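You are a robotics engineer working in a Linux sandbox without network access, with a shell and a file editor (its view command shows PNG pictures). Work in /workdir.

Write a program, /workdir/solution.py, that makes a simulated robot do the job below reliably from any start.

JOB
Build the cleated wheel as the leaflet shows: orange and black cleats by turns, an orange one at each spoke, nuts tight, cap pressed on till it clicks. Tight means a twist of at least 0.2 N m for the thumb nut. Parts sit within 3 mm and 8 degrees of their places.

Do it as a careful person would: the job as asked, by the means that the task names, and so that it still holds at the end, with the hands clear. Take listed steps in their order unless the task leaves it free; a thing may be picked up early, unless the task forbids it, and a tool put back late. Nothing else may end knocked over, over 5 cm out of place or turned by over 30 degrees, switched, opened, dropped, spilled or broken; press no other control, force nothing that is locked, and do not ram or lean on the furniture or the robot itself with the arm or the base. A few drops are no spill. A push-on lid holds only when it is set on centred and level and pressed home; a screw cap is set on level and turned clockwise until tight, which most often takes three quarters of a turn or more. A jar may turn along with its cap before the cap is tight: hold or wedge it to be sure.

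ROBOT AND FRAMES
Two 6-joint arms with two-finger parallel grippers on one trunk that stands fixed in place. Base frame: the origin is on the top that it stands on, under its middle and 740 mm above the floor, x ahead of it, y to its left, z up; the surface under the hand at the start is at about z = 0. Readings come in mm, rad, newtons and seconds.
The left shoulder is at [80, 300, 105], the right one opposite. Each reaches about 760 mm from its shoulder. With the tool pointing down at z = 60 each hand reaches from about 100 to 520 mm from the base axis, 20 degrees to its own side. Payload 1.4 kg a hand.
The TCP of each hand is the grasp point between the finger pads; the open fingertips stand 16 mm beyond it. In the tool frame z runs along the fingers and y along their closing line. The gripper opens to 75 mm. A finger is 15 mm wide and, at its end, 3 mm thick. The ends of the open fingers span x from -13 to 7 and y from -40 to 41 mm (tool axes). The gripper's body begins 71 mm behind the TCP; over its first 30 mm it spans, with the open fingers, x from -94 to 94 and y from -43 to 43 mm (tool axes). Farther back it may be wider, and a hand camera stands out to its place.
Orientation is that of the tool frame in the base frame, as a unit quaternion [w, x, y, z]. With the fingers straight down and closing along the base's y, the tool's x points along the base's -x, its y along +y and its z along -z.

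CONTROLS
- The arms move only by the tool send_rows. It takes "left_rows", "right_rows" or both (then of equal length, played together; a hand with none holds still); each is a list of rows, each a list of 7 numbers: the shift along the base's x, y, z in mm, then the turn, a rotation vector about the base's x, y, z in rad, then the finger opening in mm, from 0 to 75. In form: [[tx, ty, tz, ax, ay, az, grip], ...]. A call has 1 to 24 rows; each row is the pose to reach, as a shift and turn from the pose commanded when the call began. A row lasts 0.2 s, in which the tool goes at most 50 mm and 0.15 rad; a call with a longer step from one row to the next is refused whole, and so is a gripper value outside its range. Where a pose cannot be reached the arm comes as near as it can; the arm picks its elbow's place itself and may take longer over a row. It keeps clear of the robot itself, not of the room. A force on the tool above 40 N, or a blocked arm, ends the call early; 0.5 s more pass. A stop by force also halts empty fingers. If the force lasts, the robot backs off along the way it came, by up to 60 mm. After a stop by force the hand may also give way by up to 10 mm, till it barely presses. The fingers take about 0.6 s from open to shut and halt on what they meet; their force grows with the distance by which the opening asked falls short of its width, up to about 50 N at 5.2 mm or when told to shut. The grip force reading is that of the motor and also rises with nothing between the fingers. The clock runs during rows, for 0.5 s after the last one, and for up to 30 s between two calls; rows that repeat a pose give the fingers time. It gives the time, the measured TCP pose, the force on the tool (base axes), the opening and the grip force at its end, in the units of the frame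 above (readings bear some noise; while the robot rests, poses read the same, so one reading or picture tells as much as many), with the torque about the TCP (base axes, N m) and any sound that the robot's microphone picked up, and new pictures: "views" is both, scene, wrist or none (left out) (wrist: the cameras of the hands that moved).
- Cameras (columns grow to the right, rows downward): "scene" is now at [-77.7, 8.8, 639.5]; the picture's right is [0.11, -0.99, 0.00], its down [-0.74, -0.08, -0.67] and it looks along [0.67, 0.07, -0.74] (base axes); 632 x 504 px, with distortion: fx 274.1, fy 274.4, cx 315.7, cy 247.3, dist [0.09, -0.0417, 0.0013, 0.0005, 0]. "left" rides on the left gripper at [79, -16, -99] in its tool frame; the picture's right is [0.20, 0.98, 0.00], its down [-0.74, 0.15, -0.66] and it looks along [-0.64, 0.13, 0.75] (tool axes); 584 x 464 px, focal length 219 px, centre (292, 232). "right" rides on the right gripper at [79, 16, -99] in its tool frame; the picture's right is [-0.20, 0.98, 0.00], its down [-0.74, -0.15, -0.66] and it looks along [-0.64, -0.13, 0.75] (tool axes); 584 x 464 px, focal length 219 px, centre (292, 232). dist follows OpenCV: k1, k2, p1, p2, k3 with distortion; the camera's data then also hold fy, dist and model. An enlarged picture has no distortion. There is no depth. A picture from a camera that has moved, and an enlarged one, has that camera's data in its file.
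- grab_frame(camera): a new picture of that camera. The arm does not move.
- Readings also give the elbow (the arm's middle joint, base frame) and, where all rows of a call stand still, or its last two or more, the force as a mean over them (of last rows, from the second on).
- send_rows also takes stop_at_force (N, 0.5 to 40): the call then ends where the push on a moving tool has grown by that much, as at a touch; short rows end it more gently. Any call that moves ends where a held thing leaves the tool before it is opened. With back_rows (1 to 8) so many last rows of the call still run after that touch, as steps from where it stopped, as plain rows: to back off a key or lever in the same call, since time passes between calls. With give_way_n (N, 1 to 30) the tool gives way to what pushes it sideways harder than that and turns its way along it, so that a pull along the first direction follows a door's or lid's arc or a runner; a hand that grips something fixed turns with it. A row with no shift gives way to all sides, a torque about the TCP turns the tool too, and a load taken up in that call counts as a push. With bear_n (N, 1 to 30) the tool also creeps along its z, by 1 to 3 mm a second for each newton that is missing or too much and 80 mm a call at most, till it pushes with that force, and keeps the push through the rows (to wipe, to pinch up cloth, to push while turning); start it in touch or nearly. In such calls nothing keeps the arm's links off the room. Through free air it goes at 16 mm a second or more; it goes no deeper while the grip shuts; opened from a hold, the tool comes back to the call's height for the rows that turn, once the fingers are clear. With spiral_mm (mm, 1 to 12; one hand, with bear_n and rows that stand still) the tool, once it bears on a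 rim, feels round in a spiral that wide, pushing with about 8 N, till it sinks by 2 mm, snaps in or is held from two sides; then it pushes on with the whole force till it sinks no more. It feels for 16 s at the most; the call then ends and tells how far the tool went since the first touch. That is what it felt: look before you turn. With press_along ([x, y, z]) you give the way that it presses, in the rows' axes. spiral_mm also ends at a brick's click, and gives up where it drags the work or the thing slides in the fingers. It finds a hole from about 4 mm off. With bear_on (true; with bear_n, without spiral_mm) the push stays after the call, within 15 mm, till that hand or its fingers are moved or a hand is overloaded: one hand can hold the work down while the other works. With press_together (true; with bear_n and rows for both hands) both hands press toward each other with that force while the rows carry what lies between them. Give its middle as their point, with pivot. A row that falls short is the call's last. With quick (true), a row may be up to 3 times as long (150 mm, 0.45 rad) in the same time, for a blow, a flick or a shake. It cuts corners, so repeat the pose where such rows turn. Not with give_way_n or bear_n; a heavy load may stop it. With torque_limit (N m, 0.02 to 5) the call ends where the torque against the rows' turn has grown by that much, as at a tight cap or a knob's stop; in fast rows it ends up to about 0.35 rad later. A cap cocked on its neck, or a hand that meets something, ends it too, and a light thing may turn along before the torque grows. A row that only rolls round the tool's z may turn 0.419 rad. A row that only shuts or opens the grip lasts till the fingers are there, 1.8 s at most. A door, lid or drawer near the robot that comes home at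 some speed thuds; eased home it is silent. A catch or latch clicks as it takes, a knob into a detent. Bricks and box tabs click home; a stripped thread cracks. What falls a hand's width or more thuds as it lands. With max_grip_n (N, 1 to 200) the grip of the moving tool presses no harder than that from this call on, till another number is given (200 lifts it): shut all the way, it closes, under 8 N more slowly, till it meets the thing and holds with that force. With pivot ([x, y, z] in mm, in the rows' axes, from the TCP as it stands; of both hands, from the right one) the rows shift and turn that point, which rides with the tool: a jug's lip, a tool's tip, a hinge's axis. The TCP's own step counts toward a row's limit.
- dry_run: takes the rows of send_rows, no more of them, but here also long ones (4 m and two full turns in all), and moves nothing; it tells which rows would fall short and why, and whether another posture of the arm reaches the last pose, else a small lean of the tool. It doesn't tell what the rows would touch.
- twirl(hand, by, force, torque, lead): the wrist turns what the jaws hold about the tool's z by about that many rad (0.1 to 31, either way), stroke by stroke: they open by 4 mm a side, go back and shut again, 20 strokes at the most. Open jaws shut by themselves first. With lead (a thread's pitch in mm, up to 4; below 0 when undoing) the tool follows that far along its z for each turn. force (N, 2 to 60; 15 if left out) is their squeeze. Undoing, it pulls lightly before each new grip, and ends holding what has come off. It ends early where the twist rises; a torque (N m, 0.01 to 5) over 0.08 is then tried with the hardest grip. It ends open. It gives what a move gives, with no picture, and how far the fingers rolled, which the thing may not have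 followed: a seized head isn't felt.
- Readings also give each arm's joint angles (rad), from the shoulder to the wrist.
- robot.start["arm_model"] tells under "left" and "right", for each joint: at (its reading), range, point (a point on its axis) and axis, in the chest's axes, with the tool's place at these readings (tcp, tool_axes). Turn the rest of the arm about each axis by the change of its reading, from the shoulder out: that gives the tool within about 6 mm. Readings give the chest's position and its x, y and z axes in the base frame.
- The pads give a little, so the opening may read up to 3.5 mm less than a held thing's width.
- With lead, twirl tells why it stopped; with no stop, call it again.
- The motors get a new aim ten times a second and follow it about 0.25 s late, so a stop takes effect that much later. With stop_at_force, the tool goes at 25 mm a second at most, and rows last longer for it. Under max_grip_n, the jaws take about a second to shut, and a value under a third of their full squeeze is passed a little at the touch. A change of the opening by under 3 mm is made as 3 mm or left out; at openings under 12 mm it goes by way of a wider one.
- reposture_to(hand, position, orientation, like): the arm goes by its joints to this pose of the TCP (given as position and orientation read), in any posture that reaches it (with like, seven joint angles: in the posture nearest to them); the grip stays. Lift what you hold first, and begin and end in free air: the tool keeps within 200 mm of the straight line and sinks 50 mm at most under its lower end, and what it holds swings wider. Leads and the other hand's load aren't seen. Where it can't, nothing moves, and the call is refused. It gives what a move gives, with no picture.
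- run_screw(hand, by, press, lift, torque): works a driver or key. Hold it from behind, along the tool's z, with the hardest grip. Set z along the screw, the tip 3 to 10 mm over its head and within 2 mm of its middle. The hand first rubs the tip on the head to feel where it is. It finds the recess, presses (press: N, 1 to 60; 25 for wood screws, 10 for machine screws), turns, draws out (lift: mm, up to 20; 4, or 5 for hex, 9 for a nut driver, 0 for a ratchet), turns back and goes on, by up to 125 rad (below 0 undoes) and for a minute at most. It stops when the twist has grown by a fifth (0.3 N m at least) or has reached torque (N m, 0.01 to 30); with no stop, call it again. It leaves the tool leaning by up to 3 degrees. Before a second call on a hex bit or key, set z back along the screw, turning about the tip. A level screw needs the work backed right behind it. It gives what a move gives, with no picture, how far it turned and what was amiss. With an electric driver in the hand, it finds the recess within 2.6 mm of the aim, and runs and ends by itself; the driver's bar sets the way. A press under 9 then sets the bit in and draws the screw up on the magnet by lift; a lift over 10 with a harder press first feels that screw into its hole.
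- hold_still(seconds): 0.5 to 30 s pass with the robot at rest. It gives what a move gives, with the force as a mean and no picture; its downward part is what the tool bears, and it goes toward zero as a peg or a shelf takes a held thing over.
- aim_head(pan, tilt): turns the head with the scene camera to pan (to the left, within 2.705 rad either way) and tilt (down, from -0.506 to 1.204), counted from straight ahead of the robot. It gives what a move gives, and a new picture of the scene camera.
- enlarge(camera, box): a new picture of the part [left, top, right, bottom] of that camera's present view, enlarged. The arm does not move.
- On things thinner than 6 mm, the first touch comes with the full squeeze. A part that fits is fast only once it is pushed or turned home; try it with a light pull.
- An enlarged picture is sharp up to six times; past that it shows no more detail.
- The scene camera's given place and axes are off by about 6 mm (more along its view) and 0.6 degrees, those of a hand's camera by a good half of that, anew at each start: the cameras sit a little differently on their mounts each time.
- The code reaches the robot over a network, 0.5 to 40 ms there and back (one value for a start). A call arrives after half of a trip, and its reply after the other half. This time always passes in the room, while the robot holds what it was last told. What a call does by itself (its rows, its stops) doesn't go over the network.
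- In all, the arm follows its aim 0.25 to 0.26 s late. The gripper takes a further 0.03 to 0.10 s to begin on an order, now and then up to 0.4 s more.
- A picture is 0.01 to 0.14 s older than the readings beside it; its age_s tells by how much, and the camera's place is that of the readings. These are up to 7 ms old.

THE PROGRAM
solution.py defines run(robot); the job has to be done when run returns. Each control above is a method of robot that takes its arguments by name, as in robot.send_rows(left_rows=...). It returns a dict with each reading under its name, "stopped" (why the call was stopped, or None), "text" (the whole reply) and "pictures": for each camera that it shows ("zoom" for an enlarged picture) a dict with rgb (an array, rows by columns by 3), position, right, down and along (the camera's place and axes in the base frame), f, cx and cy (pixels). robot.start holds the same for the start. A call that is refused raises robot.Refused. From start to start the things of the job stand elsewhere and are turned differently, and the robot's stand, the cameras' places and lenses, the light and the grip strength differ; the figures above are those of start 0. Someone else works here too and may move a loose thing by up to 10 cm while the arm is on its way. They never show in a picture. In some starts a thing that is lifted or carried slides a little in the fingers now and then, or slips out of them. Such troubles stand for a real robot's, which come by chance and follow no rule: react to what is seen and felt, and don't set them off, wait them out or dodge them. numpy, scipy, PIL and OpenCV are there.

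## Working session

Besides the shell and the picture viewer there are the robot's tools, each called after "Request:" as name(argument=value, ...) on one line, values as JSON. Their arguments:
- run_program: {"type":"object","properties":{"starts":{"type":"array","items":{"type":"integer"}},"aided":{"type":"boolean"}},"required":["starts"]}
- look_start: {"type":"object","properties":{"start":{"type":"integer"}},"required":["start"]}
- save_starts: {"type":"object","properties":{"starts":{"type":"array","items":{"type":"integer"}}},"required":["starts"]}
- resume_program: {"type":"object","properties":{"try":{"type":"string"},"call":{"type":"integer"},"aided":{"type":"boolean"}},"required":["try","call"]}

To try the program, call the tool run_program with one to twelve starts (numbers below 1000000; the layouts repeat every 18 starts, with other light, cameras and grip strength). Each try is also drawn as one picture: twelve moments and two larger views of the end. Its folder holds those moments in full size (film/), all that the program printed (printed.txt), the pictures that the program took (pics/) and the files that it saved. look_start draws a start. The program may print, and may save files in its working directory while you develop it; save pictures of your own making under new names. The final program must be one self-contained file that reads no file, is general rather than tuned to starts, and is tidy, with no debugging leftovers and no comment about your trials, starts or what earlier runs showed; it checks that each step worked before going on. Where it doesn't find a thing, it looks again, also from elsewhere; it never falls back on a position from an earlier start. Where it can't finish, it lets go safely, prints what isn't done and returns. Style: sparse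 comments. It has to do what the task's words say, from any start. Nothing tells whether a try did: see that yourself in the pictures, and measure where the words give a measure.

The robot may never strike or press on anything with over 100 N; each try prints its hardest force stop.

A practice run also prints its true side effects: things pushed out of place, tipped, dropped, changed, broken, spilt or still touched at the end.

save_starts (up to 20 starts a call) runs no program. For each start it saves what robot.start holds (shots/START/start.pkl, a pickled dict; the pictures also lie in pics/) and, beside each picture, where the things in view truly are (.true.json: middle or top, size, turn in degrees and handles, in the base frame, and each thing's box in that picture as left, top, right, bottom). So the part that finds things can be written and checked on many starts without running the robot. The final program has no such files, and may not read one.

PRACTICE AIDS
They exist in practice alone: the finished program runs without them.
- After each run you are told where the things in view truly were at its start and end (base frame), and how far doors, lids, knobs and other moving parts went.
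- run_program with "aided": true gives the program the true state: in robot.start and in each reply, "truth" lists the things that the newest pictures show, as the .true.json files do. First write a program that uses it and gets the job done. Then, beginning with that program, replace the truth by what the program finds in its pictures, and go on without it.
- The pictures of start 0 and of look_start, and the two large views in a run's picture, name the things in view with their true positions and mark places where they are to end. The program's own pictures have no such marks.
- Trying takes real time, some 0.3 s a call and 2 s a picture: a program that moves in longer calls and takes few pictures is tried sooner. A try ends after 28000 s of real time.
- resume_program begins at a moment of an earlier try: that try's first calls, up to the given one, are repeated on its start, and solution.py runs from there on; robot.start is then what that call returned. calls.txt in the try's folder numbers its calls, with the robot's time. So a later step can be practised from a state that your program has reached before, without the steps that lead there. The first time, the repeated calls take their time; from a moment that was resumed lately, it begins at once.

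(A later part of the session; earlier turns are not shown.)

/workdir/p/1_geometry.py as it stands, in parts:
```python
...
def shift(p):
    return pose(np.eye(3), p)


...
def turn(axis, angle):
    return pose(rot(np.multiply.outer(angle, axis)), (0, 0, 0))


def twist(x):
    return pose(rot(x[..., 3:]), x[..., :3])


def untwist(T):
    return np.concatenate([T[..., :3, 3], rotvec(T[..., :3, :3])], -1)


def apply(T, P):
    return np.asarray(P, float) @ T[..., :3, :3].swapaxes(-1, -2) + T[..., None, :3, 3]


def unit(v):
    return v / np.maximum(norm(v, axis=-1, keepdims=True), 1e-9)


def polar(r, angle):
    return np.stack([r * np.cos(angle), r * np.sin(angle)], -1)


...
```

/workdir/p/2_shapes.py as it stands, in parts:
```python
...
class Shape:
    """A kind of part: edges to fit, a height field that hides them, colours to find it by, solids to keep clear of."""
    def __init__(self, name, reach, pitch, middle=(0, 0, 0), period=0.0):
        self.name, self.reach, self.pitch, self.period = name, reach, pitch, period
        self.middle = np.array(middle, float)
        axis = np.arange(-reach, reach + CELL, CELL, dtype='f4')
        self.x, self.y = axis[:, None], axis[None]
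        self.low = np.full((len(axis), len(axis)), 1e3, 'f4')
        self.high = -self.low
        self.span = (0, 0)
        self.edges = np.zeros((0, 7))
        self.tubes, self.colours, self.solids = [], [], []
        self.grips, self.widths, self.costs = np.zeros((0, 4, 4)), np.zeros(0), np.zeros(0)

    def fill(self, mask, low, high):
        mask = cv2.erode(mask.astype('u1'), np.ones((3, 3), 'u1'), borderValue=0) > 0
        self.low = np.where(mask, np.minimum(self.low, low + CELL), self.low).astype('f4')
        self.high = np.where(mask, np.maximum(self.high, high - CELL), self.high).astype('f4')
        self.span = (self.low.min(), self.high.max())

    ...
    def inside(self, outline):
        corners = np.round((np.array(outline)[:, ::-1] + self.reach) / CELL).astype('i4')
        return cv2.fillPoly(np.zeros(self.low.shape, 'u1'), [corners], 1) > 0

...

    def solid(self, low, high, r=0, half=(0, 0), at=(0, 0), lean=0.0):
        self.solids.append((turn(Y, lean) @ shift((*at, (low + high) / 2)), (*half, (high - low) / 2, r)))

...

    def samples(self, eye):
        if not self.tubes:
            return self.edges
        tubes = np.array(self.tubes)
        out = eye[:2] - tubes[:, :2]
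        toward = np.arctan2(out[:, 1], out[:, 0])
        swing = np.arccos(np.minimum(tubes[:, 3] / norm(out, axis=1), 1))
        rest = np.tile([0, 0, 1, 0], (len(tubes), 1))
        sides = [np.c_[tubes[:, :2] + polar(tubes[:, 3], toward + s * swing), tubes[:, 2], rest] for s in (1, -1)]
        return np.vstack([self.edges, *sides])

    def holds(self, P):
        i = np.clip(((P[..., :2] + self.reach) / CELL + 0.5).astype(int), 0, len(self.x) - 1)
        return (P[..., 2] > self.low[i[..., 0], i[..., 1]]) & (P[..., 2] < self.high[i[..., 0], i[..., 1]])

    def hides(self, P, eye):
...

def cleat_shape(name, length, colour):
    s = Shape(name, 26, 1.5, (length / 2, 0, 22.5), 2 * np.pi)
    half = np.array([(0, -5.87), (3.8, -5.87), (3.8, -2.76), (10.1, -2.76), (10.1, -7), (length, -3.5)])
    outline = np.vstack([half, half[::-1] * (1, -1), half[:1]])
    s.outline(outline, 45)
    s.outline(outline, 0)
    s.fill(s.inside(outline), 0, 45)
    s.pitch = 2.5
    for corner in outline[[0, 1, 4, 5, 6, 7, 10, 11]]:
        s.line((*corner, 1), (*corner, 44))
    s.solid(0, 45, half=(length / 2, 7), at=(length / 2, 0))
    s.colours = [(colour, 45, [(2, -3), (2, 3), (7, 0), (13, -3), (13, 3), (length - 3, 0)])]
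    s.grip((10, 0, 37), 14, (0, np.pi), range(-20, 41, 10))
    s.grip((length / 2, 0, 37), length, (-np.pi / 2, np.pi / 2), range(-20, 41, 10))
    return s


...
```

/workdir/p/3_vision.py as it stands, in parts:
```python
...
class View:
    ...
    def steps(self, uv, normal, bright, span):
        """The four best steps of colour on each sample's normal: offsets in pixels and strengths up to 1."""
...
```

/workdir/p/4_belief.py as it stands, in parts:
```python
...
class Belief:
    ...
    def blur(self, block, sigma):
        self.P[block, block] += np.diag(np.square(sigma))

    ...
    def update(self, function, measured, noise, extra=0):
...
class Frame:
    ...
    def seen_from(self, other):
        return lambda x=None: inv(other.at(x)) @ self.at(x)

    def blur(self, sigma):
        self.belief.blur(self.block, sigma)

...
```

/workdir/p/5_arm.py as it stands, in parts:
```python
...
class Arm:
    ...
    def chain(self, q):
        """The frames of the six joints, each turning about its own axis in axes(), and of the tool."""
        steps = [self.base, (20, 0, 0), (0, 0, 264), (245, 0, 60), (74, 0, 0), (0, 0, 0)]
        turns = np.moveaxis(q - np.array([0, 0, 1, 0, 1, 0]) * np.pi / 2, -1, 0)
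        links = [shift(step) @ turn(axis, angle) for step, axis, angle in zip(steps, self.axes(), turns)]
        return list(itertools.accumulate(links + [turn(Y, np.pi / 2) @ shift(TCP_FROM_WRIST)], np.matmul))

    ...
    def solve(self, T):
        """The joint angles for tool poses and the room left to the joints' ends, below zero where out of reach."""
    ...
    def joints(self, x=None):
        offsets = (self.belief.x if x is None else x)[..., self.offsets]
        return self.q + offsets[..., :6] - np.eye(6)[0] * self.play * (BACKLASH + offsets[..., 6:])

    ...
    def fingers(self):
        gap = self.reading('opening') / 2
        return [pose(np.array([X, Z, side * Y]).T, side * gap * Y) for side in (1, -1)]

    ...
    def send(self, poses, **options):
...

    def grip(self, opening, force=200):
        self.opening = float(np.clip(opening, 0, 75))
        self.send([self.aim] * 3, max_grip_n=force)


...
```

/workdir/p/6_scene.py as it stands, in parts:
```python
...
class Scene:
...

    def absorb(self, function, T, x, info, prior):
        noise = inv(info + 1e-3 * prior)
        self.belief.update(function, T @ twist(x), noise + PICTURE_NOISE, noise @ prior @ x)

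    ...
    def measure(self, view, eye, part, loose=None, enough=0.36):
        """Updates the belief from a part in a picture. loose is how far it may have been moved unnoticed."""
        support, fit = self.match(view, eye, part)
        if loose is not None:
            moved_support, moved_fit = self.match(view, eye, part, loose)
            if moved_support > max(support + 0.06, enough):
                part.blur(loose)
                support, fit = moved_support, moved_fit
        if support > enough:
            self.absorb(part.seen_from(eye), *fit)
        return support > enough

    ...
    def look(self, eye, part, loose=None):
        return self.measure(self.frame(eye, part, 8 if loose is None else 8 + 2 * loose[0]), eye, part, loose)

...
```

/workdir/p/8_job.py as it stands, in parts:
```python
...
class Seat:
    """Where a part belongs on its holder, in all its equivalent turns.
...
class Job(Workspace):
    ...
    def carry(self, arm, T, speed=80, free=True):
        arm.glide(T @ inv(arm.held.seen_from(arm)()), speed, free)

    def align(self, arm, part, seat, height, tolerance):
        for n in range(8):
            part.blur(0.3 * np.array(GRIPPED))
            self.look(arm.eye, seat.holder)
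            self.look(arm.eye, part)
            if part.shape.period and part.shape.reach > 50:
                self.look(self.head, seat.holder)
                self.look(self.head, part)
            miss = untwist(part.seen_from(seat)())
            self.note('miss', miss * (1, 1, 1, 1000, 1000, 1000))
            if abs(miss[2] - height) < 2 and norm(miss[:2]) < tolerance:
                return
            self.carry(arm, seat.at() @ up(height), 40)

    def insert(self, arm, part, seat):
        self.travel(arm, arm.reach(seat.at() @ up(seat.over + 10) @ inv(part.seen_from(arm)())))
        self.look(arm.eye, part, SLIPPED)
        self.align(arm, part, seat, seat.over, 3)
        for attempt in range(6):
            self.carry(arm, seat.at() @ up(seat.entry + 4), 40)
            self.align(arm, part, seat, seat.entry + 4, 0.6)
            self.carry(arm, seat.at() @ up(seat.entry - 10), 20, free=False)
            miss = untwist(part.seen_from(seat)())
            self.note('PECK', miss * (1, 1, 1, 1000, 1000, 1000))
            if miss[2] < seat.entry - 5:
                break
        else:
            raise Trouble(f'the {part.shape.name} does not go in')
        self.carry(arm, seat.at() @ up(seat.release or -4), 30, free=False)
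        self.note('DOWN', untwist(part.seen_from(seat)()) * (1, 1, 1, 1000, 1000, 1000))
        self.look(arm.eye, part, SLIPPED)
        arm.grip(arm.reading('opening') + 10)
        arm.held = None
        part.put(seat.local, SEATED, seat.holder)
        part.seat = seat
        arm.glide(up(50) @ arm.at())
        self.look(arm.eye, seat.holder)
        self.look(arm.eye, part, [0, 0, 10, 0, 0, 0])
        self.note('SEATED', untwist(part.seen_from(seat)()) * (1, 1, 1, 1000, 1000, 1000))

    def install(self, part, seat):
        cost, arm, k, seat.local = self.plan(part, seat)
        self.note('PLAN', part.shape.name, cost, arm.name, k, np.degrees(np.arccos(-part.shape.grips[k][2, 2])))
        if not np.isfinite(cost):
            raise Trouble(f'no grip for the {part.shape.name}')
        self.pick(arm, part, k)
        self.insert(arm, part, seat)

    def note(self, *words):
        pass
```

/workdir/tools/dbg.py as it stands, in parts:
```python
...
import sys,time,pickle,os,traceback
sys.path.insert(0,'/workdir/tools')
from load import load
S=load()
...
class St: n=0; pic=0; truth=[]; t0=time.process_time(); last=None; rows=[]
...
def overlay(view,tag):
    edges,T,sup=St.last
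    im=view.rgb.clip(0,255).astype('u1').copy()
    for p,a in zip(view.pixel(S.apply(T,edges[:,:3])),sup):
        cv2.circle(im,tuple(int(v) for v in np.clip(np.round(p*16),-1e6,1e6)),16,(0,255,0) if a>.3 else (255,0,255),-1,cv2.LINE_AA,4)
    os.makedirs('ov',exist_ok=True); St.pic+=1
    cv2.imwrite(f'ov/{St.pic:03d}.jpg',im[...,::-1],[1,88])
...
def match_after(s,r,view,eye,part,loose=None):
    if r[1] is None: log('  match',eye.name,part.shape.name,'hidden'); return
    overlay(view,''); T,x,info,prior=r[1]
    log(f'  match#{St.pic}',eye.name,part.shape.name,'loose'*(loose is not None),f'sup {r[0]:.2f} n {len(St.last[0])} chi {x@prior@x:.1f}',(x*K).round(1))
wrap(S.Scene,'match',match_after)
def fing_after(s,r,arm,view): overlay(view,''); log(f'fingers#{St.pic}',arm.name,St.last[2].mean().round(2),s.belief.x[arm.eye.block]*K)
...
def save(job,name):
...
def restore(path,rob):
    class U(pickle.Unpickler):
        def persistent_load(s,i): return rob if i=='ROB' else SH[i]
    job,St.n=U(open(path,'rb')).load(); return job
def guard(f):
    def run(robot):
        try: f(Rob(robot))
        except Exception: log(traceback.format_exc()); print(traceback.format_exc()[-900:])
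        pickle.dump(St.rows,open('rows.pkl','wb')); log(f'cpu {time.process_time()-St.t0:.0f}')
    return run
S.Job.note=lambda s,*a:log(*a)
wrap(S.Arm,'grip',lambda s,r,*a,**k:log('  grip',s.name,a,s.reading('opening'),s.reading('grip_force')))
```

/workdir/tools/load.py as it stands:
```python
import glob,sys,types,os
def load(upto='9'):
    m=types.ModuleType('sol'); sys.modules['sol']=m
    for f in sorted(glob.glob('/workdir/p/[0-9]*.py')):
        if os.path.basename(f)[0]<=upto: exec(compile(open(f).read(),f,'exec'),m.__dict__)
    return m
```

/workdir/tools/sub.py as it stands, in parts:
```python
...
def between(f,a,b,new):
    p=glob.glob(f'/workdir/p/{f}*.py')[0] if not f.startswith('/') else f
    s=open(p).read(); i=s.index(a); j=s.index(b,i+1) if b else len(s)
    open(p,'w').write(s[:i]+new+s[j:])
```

```bash
cd /workdir && cat > tmp/e.py <<'E'
import sys; sys.path.insert(0,'/workdir/tools'); from sub import *
sub('2',"self.tubes, self.colours, self.solids = [], [], []","self.tubes, self.fillets, self.colours, self.solids = [], [], [], []")
sub('2',"    def solid(self,","""    def fillet(self, a, b, normal, other, r):
        \"\"\"The edge from a to b between two faces, rounded off with radius r.\"\"\"
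        a, b, n = np.array(a), np.array(b), max(1, int(norm(np.subtract(b, a)) / self.pitch - 0.5))
        inset = r * (normal + other) / (1 + normal @ other)
        self.fillets += [(*(a + (b - a) * (i + 1) / (n + 1) - inset), *unit(b - a), *(inset / r), r) for i in range(n)]

    def solid(self,""")
between('2',"    def samples(self, eye):","    def holds",'''    def samples(self, eye):
        """Points, directions and polarities of the edges as they look from the eye."""
        tubes, fillets = np.reshape(self.tubes, (-1, 4)), np.reshape(self.fillets, (-1, 10))
        out = eye[:2] - tubes[:, :2]
        toward = np.arctan2(out[:, 1], out[:, 0])
        swing = np.arccos(np.minimum(tubes[:, 3] / norm(out, axis=1), 1))
        rest = np.tile([0, 0, 1, 0], (len(tubes), 1))
        sides = [np.c_[tubes[:, :2] + polar(tubes[:, 3], toward + s * swing), tubes[:, 2], rest] for s in (1, -1)]
        axis, along, corner, r = np.split(fillets, (3, 6, 9), axis=1)
        grazing = unit(np.cross(along, axis - eye))
        lean = (grazing * corner).sum(1, keepdims=True)
        crest = np.where(abs(lean) > 1, grazing * np.sign(lean), unit(corner))
        return np.vstack([self.edges, *sides, np.c_[axis + r * crest, along, 0 * r]])

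''')
between('2',"def cleat_shape","    s.solid(0, 45, half",'''def cleat_shape(name, length, colour, head=6, t=4, neck=3, n=10, w=7, tip=3.5, r=0.8, h=45):
    s = Shape(name, 26, 1.5, (length / 2, 0, 22.5), 2 * np.pi)
    half = np.array([(0, -head), (t, -head), (t, -neck), (n, -neck), (n, -w), (length, -tip)])
    outline = np.vstack([half, half[::-1] * (1, -1), half[:1]])
    faces = unit(np.cross(np.c_[np.diff(outline, axis=0), np.zeros(12)], Z))
    for a, b, face in zip(outline, outline[1:], faces):
        s.fillet((*a, h), (*b, h), face, Z, r)
        s.fillet((*a, 0), (*b, 0), face, -Z, r)
    s.pitch = 2.5
    for k in (0, 1, 4, 5, 6, 7, 10, 11):
        s.fillet((*outline[k], 0), (*outline[k], h), faces[k - 1], faces[k], r)
    s.fill(cv2.erode(s.inside(outline).astype('u1'), None), 0.2, 44.8)
''')
# creeping
sub('5',"    def grip(self, opening",'''    def creep(self, T, point, tolerance):
        """Edges the tool toward a pose till a point of it is within the tolerance sideways.

        Every command lands a little off, so each joint is led up to its breakaway in small steps.
        """
        unslack = inv(twist(self.belief.x[self.slack]))
        lead = np.zeros(6)
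        for _ in range(14):
            here = self.at()
            gap = (apply(T, point) - apply(here, point))[0]
            if norm(gap[:2]) < tolerance and abs(gap[2]) < 1:
                break
            step = self.solve(shift(gap * (1, 1, abs(gap[2]) > 0.5)) @ here @ unslack)[0] - self.joints()
            way = np.sign(step) * (abs(step) > tolerance / 600)
            lead = np.where(lead * way > 0, lead + 0.15 * way, 0.45 * way)
            before = self.q
            self.send([self.chain(self.q + self.sag + 0.6 * step + lead * FRICTION)[-1]])
            self.note('creep', gap.round(2), lead, ((self.q - before) * 1000).round(1))

    def grip(self, opening''')
between('8',"    def align(","    def insert",'''    def align(self, arm, part, seat, height, tolerance):
        for n in range(4):
            part.blur([0.2, 0.2, 0, 0.003, 0.003, 0.005])
            for eye in [arm.eye] + [self.head] * (part.shape.reach > 50):
                self.look(eye, seat.holder)
                self.look(eye, part)
            miss = untwist(part.seen_from(seat)())
            self.note('miss', miss * (1, 1, 1, 1000, 1000, 1000))
            if abs(miss[2] - height) < max(tolerance, 1.2) and norm(miss[:2]) < 1.4 * tolerance:
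                return
            held = part.seen_from(arm)()
            if norm(miss[:3] - height * Z) > 3 or norm(miss[3:]) > 0.02:
                self.carry(arm, seat.at() @ up(height), 40)
            arm.creep(seat.at() @ up(height) @ inv(held), held[:3, 3], tolerance)

''')
sub('8',"self.align(arm, part, seat, seat.entry + 4, 0.6)","self.align(arm, part, seat, seat.entry + 2.5, 0.3)")
sub('8',"up(seat.entry + 4), 40)","up(seat.entry + 2.5), 40)")
sub('6',"""    def absorb(self, function, T, x, info, prior):
        noise = inv(info + 1e-3 * prior)
        self.belief.update(function, T @ twist(x), noise + PICTURE_NOISE, noise @ prior @ x)""","""    def absorb(self, function, T, x, info, prior, scale_error=0.0):
        noise = inv(info + 1e-3 * prior)
        depth = np.r_[inv(T)[:3, 3] * scale_error, 0, 0, 0]
        self.belief.update(function, T @ twist(x), noise + PICTURE_NOISE + np.outer(depth, depth), noise @ prior @ x)""")
sub('6',"self.absorb(part.seen_from(eye), *fit)","self.absorb(part.seen_from(eye), *fit, 0.002 if part.shape.reach > 50 else 0.03)")
sub('/workdir/tools/dbg.py',"    overlay(view,''); T,x,info,prior=r[1]\n","    overlay(view,''); T,x,info,prior=r[1]\n    St.m.append(dict(k=St.pic,n=St.n,eye=eye.name,name=part.shape.name,T=T,x=x,info=info,f=view.f,c=view.centre,given=view.given,gain=view.gain,cam=eye.at(),held=isinstance(part.parent,S.Arm),sup=r[0],q={a.name:(a.q,a.play) for a in s.arms},fingers=[a.at()@F for a in s.arms for F in a.fingers()]))\n")
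sub('/workdir/tools/dbg.py',"rows=[]\n","rows=[]; m=[]\n")
sub('/workdir/tools/dbg.py',"pickle.dump(St.rows,open('rows.pkl','wb'));","pickle.dump(St.rows,open('rows.pkl','wb')); pickle.dump(St.m,open('m.pkl','wb'));")
sub('/workdir/tools/dbg.py',"S.Job.note=","S.Arm.note=S.Job.note=")
E
python3 tmp/e.py; cat > solution.py <<'E'
import sys; sys.path.insert(0,'/workdir/tools')
def run(robot):
    import dbg
    from dbg import S,log,np
    @dbg.guard
    def main(r):
        job=dbg.restore('/workdir/runs/010_start0/ck/81.pkl',r)
        for c,k in zip(job.cleats,(1,3,5,7,9,11,0,2,4,6,8,10)):
            job.install(c,S.Seat(job.drum,S.turn(S.Z,k*np.pi/6)@S.shift((66.0,0,0)),1,54,46,20))
            dbg.save(job,'cleat')
    main(robot)
E
```

```text
(no output)
```

Request:
resume_program(try="010_start0", call=81)

```text
start 0: the program ran to its end; ended at 649 s after 654 calls; force stops 0; side effects: none; picture: runs/013_start0/film.png
truly, at the start (base frame, mm): wheel drum middle [252.0, 250.0, 23.0], turned -95.0 degrees; tall cleat middle [355.0, -171.0, 27.0], turned -82.0 degrees; low cleat middle [368.0, -270.0, 27.0], turned -82.0 degrees; tall cleat middle [361.0, -220.0, 27.0], turned -82.0 degrees; low cleat middle [374.0, -319.0, 27.0], turned -82.0 degrees; tall cleat middle [404.0, -164.0, 27.0], turned -82.0 degrees; low cleat middle [417.0, -263.0, 27.0], turned -82.0 degrees; tall cleat middle [411.0, -213.0, 27.0], turned -82.0 degrees; low cleat middle [424.0, -313.0, 27.0], turned -82.0 degrees; tall cleat middle [454.0, -157.0, 27.0], turned -82.0 degrees; low cleat middle [467.0, -256.0, 27.0], turned -82.0 degrees; tall cleat middle [460.0, -207.0, 27.0], turned -82.0 degrees; low cleat middle [474.0, -306.0, 27.0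], turned -82.0 degrees; clamp plate middle [292.0, 446.0, 8.0], turned -114.0 degrees; flanged bearing middle [470.0, 240.0, 11.0], turned -83.0 degrees; thumb nut middle [261.0, -339.0, 13.0], turned -65.0 degrees
truly, at the end (base frame, mm): wheel drum middle [275.0, -75.0, 58.0], turned -90.0 degrees; tall cleat middle [196.0, -75.0, 58.0], turned -180.0 degrees; low cleat middle [209.0, -38.0, 58.0], turned 150.0 degrees; tall cleat middle [353.0, -75.0, 58.0], turned 1.0 degrees; low cleat middle [340.0, -112.0, 58.0], turned -29.0 degrees; tall cleat middle [235.0, -143.0, 58.0], turned -120.0 degrees; low cleat middle [209.0, -113.0, 58.0], turned -150.0 degrees; tall cleat middle [313.0, -7.0, 58.0], turned 61.0 degrees; low cleat middle [340.0, -37.0, 58.0], turned 30.0 degrees; tall cleat middle [314.0, -143.0, 58.0], turned -60.0 degrees; low cleat middle [275.0, -150.0, 58.0], turned -89.0 degrees; tall cleat middle [235.0, -8.0, 58.0], turned 120.0 degrees; low cleat middle [274.0, -1.0, 58.0], turned 91.0 degrees; clamp plate middle [292.0, 446.0, 8.0], turned -114.0 degrees; flanged bearing middle [470.0, 240.0, 11.0], turned -83.0 degrees; thumb nut middle [261.0, -339.0, 13.0], turned -65.0 degrees
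```

```bash
cd /workdir; grep -E "PLAN|PECK|SEATED|miss" runs/013_start0/log.txt | tr -s ' ' | cut -c1-80 | head -90; grep -c creep runs/013_start0/log.txt; grep creep runs/013_start0/log.txt | head -24 | tr -s ' '
```

```text
[81] PLAN orange cleat 1.0543473833193957 right 1 9.999999999999975
[98] miss [ 0.27 0.41 60.81 2.1 -0.85 -0.44]
[101] miss [-0.86 -0.2 53.59 -1.56 3.19 0.7 ]
[104] miss [ 1.06 0.34 45.87 0.59 -1.08 2.63]
[117] miss [ 0.14 -0.01 48.85 -0.7 0.41 5.72]
[118] PECK [ 0.13 0.49 35.85 0.66 -0.45 -1.56]
[124] SEATED [ 0.58 0.19 0.06 -0.27 1.65 5.95]
[124] PLAN orange cleat 0.8368286515281006 right 23 0.0
[139] miss [ 0.11 -0.15 63.28 -14.89 4.7 1.77]
[142] miss [ 0.34 0.1 54.15 4.77 -0.73 1.18]
[145] miss [-0.44 0.12 48.86 -2.79 -4.72 2.25]
[149] miss [ 0.03 0.11 47.99 -5.11 -5.52 3.17]
[150] PECK [-0.23 0.21 35.81 1.34 2.49 -2.38]
[156] SEATED [-0.2 0.44 0.09 -2.42 2.44 -7.7 ]
[156] PLAN orange cleat 0.7577820346538481 right 2 0.0
[170] miss [ 2.29 3.66 63.75 3.83 -1.85 5.85]
[173] miss [-0.67 -1.66 54.15 0.3 3.73 2.07]
[176] miss [-0.15 -2.34 47.85 -4.33 1.53 1.92]
[192] miss [ 0.92 0.05 48.95 -4.73 4.1 -16.64]
[198] miss [ 0.27 -0.14 49.43 -6.93 4.61 -22.44]
[199] PECK [ 0.09 1.07 38.73 1.41 -0.04 2.83]
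[205] SEATED [ 0.56 -0.1 0.1 0.28 1.67 2.17]
[205] PLAN orange cleat 1.0185302431941343 right 24 9.999999999999902
[219] miss [ 2.84 0.65 63.79 -6.19 -10.65 -2.41]
[231] miss [-0.68 -0.49 54.18 -5.89 -2.08 1.83]
[234] miss [-2.01 0.27 48.42 -6.22 4.34 -4.28]
[250] miss [ -0.44 0.12 49.76 -11.8 6.9 -9.51]
[266] miss [-2.24 0.48 49.4 -8.74 9.48 -9.8 ]
[274] miss [ -0.32 0.47 48.06 -12.19 12.51 -13.7 ]
[290] PECK [-0.03 0.74 37.07 -2.44 -4.79 0.04]
[296] SEATED [-0.85 0.49 0.12 -1.55 1.07 -0.48]
[296] PLAN orange cleat 1.0691533682594447 right 3 9.999999999999902
[312] miss [ 2.45 -0.86 65.27 -5.51 8.96 -15.43]
[316] miss [-1.12 -0.09 54.55 -2.5 12.69 -7.39]
[319] miss [-1.1 0.13 47.73 0.85 8.58 -3.75]
[326] miss [ 0.22 -0.38 49.11 -5.04 5.74 -4.94]
[341] miss [ 0.18 -0.28 49.24 -9.65 6.68 3.5 ]
[342] PECK [-0.12 0.48 36.84 -3.13 -2.72 -0.33]
[348] SEATED [-0.16 0.04 -0.04 -0.06 -0.84 -1.44]
[348] PLAN orange cleat 0.8682109800490848 right 9 0.0
[363] miss [ 1.34 -1.35 62.16 -10.63 -4.6 -2.82]
[366] miss [-1.15 -0.42 52.81 3.62 3.19 2.5 ]
[369] miss [ 0.47 1.5 48.26 0.89 -5.39 0.86]
[385] miss [ 0.18 -0.66 49.28 -2.79 -7.17 6.47]
[401] miss [-0.54 2.15 48.05 3.2 -7.05 12.79]
[417] miss [-1.64 3.39 47.32 40.88 6.77 11.4 ]
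[433] PECK [-0.81 0.16 36.87 -1.57 2.65 -2.58]
[439] SEATED [-0.35 -0.01 0.08 0.49 -0.85 4.94]
[439] PLAN black cleat 0.7452355304262854 right 2 0.0
[455] miss [ 0.6 -1.79 64.45 -4.56 6.58 -0.79]
[458] miss [ 1.19 1.17 53.28 -3.68 3.04 0.38]
[461] miss [ 1.14 0.26 48.13 1.72 1.35 -2.87]
[477] miss [-0.38 -0.1 48.29 0.87 4.15 -6. ]
[478] PECK [-0.07 0.03 35.28 1.26 -0.72 4.05]
[484] SEATED [-0.25 0.12 -0.05 -0.24 -1.02 -0.67]
[484] PLAN black cleat 0.7644450298220054 right 23 0.0
[499] miss [ -2.38 0.02 64.26 -6.78 12.43 -12.07]
[504] miss [ 2.02 0.06 53.06 -5.05 -4.03 -2. ]
[507] miss [ 1.44 -0.19 48.43 -0.99 -0.92 -5.54]
[523] miss [ -0.58 0.18 48.59 -5.87 8.67 -10.84]
[539] miss [ 0.12 -0.26 48.14 -8.27 2.67 -7.31]
[540] PECK [-0.18 -0.71 45.25 -2.73 10.78 1.75]
[543] miss [ 0.64 -0.68 47.74 -2.06 2.59 5.1 ]
[553] miss [-0.04 -0.19 49.36 -2.18 1.94 -1.19]
[554] PECK [ 0.39 0.48 34.91 5.89 -1.66 2.16]
[560] SEATED [-0.25 0.56 0.11 -2.4 0.5 -7.23]
[560] PLAN black cleat 0.790524791159457 right 9 0.0
[575] miss [-0.42 -0.93 65.51 -3.34 0.5 2.78]
[581] miss [ 1.01 -0.17 53.39 -2.03 -7.76 -1.07]
[584] miss [-0.92 0.67 47.96 -1.18 0.14 -3.8 ]
[587] miss [-0.3 0.08 48.37 -3.19 -2.11 -4.78]
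[588] PECK [-0.9 0.41 36.74 4.02 0.16 2.76]
[594] SEATED [-0.12 0.24 0.04 0.13 -0.01 8.41]
[594] PLAN black cleat 0.7980301874061925 right 9 0.0
[608] miss [-1.68 -1.71 64.69 3.86 13.72 13.24]
[617] miss [ 0.21 0.69 54.37 1.83 1.16 7.64]
[620] miss [-0.09 -0.23 48.55 1.9 2.34 7.85]
[621] PECK [ 0.21 0.21 37.11 -0.71 -2.14 3.65]
[627] SEATED [-0.44 0.06 0.11 -0.24 -0.44 3.9 ]
[627] PLAN black cleat 0.9779268988407621 right 3 9.999999999999902
[643] miss [-0.59 -0.13 63.14 -5.39 8.91 2.07]
[651] miss [-0.29 0.12 52.72 1.35 12.25 -0.81]
[654] miss [-1.25 -0.16 47.47 -3.43 4.19 -0.4 ]
[667] miss [-0.13 0.07 48.97 -3.47 4.42 2.01]
[668] PECK [ 0.48 -0.1 36.96 1.24 -1.91 -2.16]
[674] SEATED [-0.07 0.05 -0.02 -0.21 -0.38 -1.56]
[674] PLAN black cleat 1.013094790624031 right 3 9.999999999999902
[689] miss [-0.41 -0.42 63.93 5.66 11.8 -2.68]
[694] miss [ 0.6 0.2 53.44 2.57 13.21 6.82]
[697] miss [-0.5 -0.3 46.32 -0.6 0. 0.12]
269
[105] creep [1.07 0.35 2.62] [-0.45 0.45 -0.45 0.45 -0. -0.45] [-5.7 -0.2 -5.8 6.8 -0.1 -4.7]
[106] creep [0.87 0.56 1.12] [-0.6 0.6 -0.6 0.6 -0. -0.6] [-4.4 1.3 -3.1 3. 0. -3.4]
[107] creep [-0.14 1.03 0.62] [ 0.45 0.75 -0.75 0.75 0. 0.45] [ 4.3 0.2 -2.4 0.2 0. 0.4]
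[108] creep [-0.23 0.39 0. ] [ 0.6 0.9 -0.9 0. 0. 0.6] [ 1. 1.8 -3.8 1. -0. -0. ]
[109] creep [-0.36 -0.38 -0.61] [ 0.75 -0.45 0.45 -0.45 0. 0.75] [ 3.7 -3.7 1.1 -0.4 -0. 1.6]
[110] creep [ 0.5 -0.74 -1.23] [-0.45 -0.6 0.6 -0.6 -0. -0.45] [-2.6 -0.6 1. -1.2 0.1 1.4]
[111] creep [ 0.4 -0.7 -1.14] [-0.6 -0.75 0.75 -0.75 -0. -0.6 ] [-1.9 -0.4 0.3 -0.1 -0. -2.9]
[112] creep [ 0.38 -0.75 -1.14] [-0.75 -0.9 0.9 -0.9 -0. -0.75] [-2.8 -4.4 2.3 -0. -0. -2.8]
[113] creep [ 0.02 0. -1.56] [-0. 0. 1.05 -1.05 0. -0. ] [ 1.1 0.4 6.8 -3.1 0. 3.1]
[114] creep [0.34 1.14 0.37] [ 0. 0.45 -0.45 -1.2 0. 0. ] [ 1.3 -0.2 0.1 -0.1 -0. -0.7]
[115] creep [0.38 1.1 0.36] [-0. 0.6 -0.6 -1.35 0. -0. ] [ 1.9 3.1 -5.7 1.7 0. 0.9]
[146] creep [-0.33 -0.33 -0.36] [-0. -0.45 0.45 0. -0. -0. ] [ 0.1 -1.6 4.3 -1.8 0. -1.9]
[147] creep [0.32 0.12 0.36] [-0. 0.45 -0.45 -0. 0. -0. ] [-1.3 1.7 -1.1 0.4 -0. 0.7]
[177] creep [2.09 1.06 0.64] [ 0. 0.45 -0.45 0.45 -0. 0. ] [-0.4 1.4 0.2 1.4 -0.1 1.6]
[178] creep [2.46 1.25 1.05] [ 0. 0.6 -0.6 0.6 0. 0. ] [ 0. 0.9 -1.8 0.9 -0. 0. ]
[179] creep [2.27 1.16 0.86] [ 0. 0.75 -0.75 0.75 0. 0. ] [-0.2 -0.3 -1.4 -0.3 0. -0.2]
[180] creep [1.82 0.97 0.45] [ 0. 0.9 -0.9 0.9 0. 0. ] [ 0.1 -0.4 0.4 -0.1 -0. 0.1]
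[181] creep [1.91 1. 0.46] [ 0. 1.05 -1.05 1.05 0. 0. ] [0. 0. 0. 0. 0. 0.]
[182] creep [1.91 1. 0.46] [ 0. 1.2 -1.2 1.2 0. 0. ] [ -0.1 9.7 -16.8 12.1 -0. -0.1]
[183] creep [ 0.96 0.57 -1.02] [ 0. 1.35 -1.35 -0.45 0. 0.45] [ 0. 6.8 -9.8 -2.9 0.1 5. ]
[184] creep [-2.41 -1. -1.44] [ 0. -0.45 0.45 -0.6 0. 0.6 ] [ 0.4 0.5 6.9 -2.4 -0. 0.4]
[185] creep [-1.24 -0.5 0.38] [ 0. -0.6 0.6 -0.75 0. 0.75] [ 0. -2.4 1.5 -0.1 -0. 7. ]
[186] creep [-1.23 -0.53 0.08] [ 0. -0.75 0.75 -0.9 0. 0. ] [ 0. 0.3 -0.4 0. -0. -2. ]
[187] creep [-1.21 -0.52 0.08] [ 0. -0.9 0.9 -1.05 0. 0.45] [ 1.8 -0.2 0.3 -0. 0. 3.8]
```

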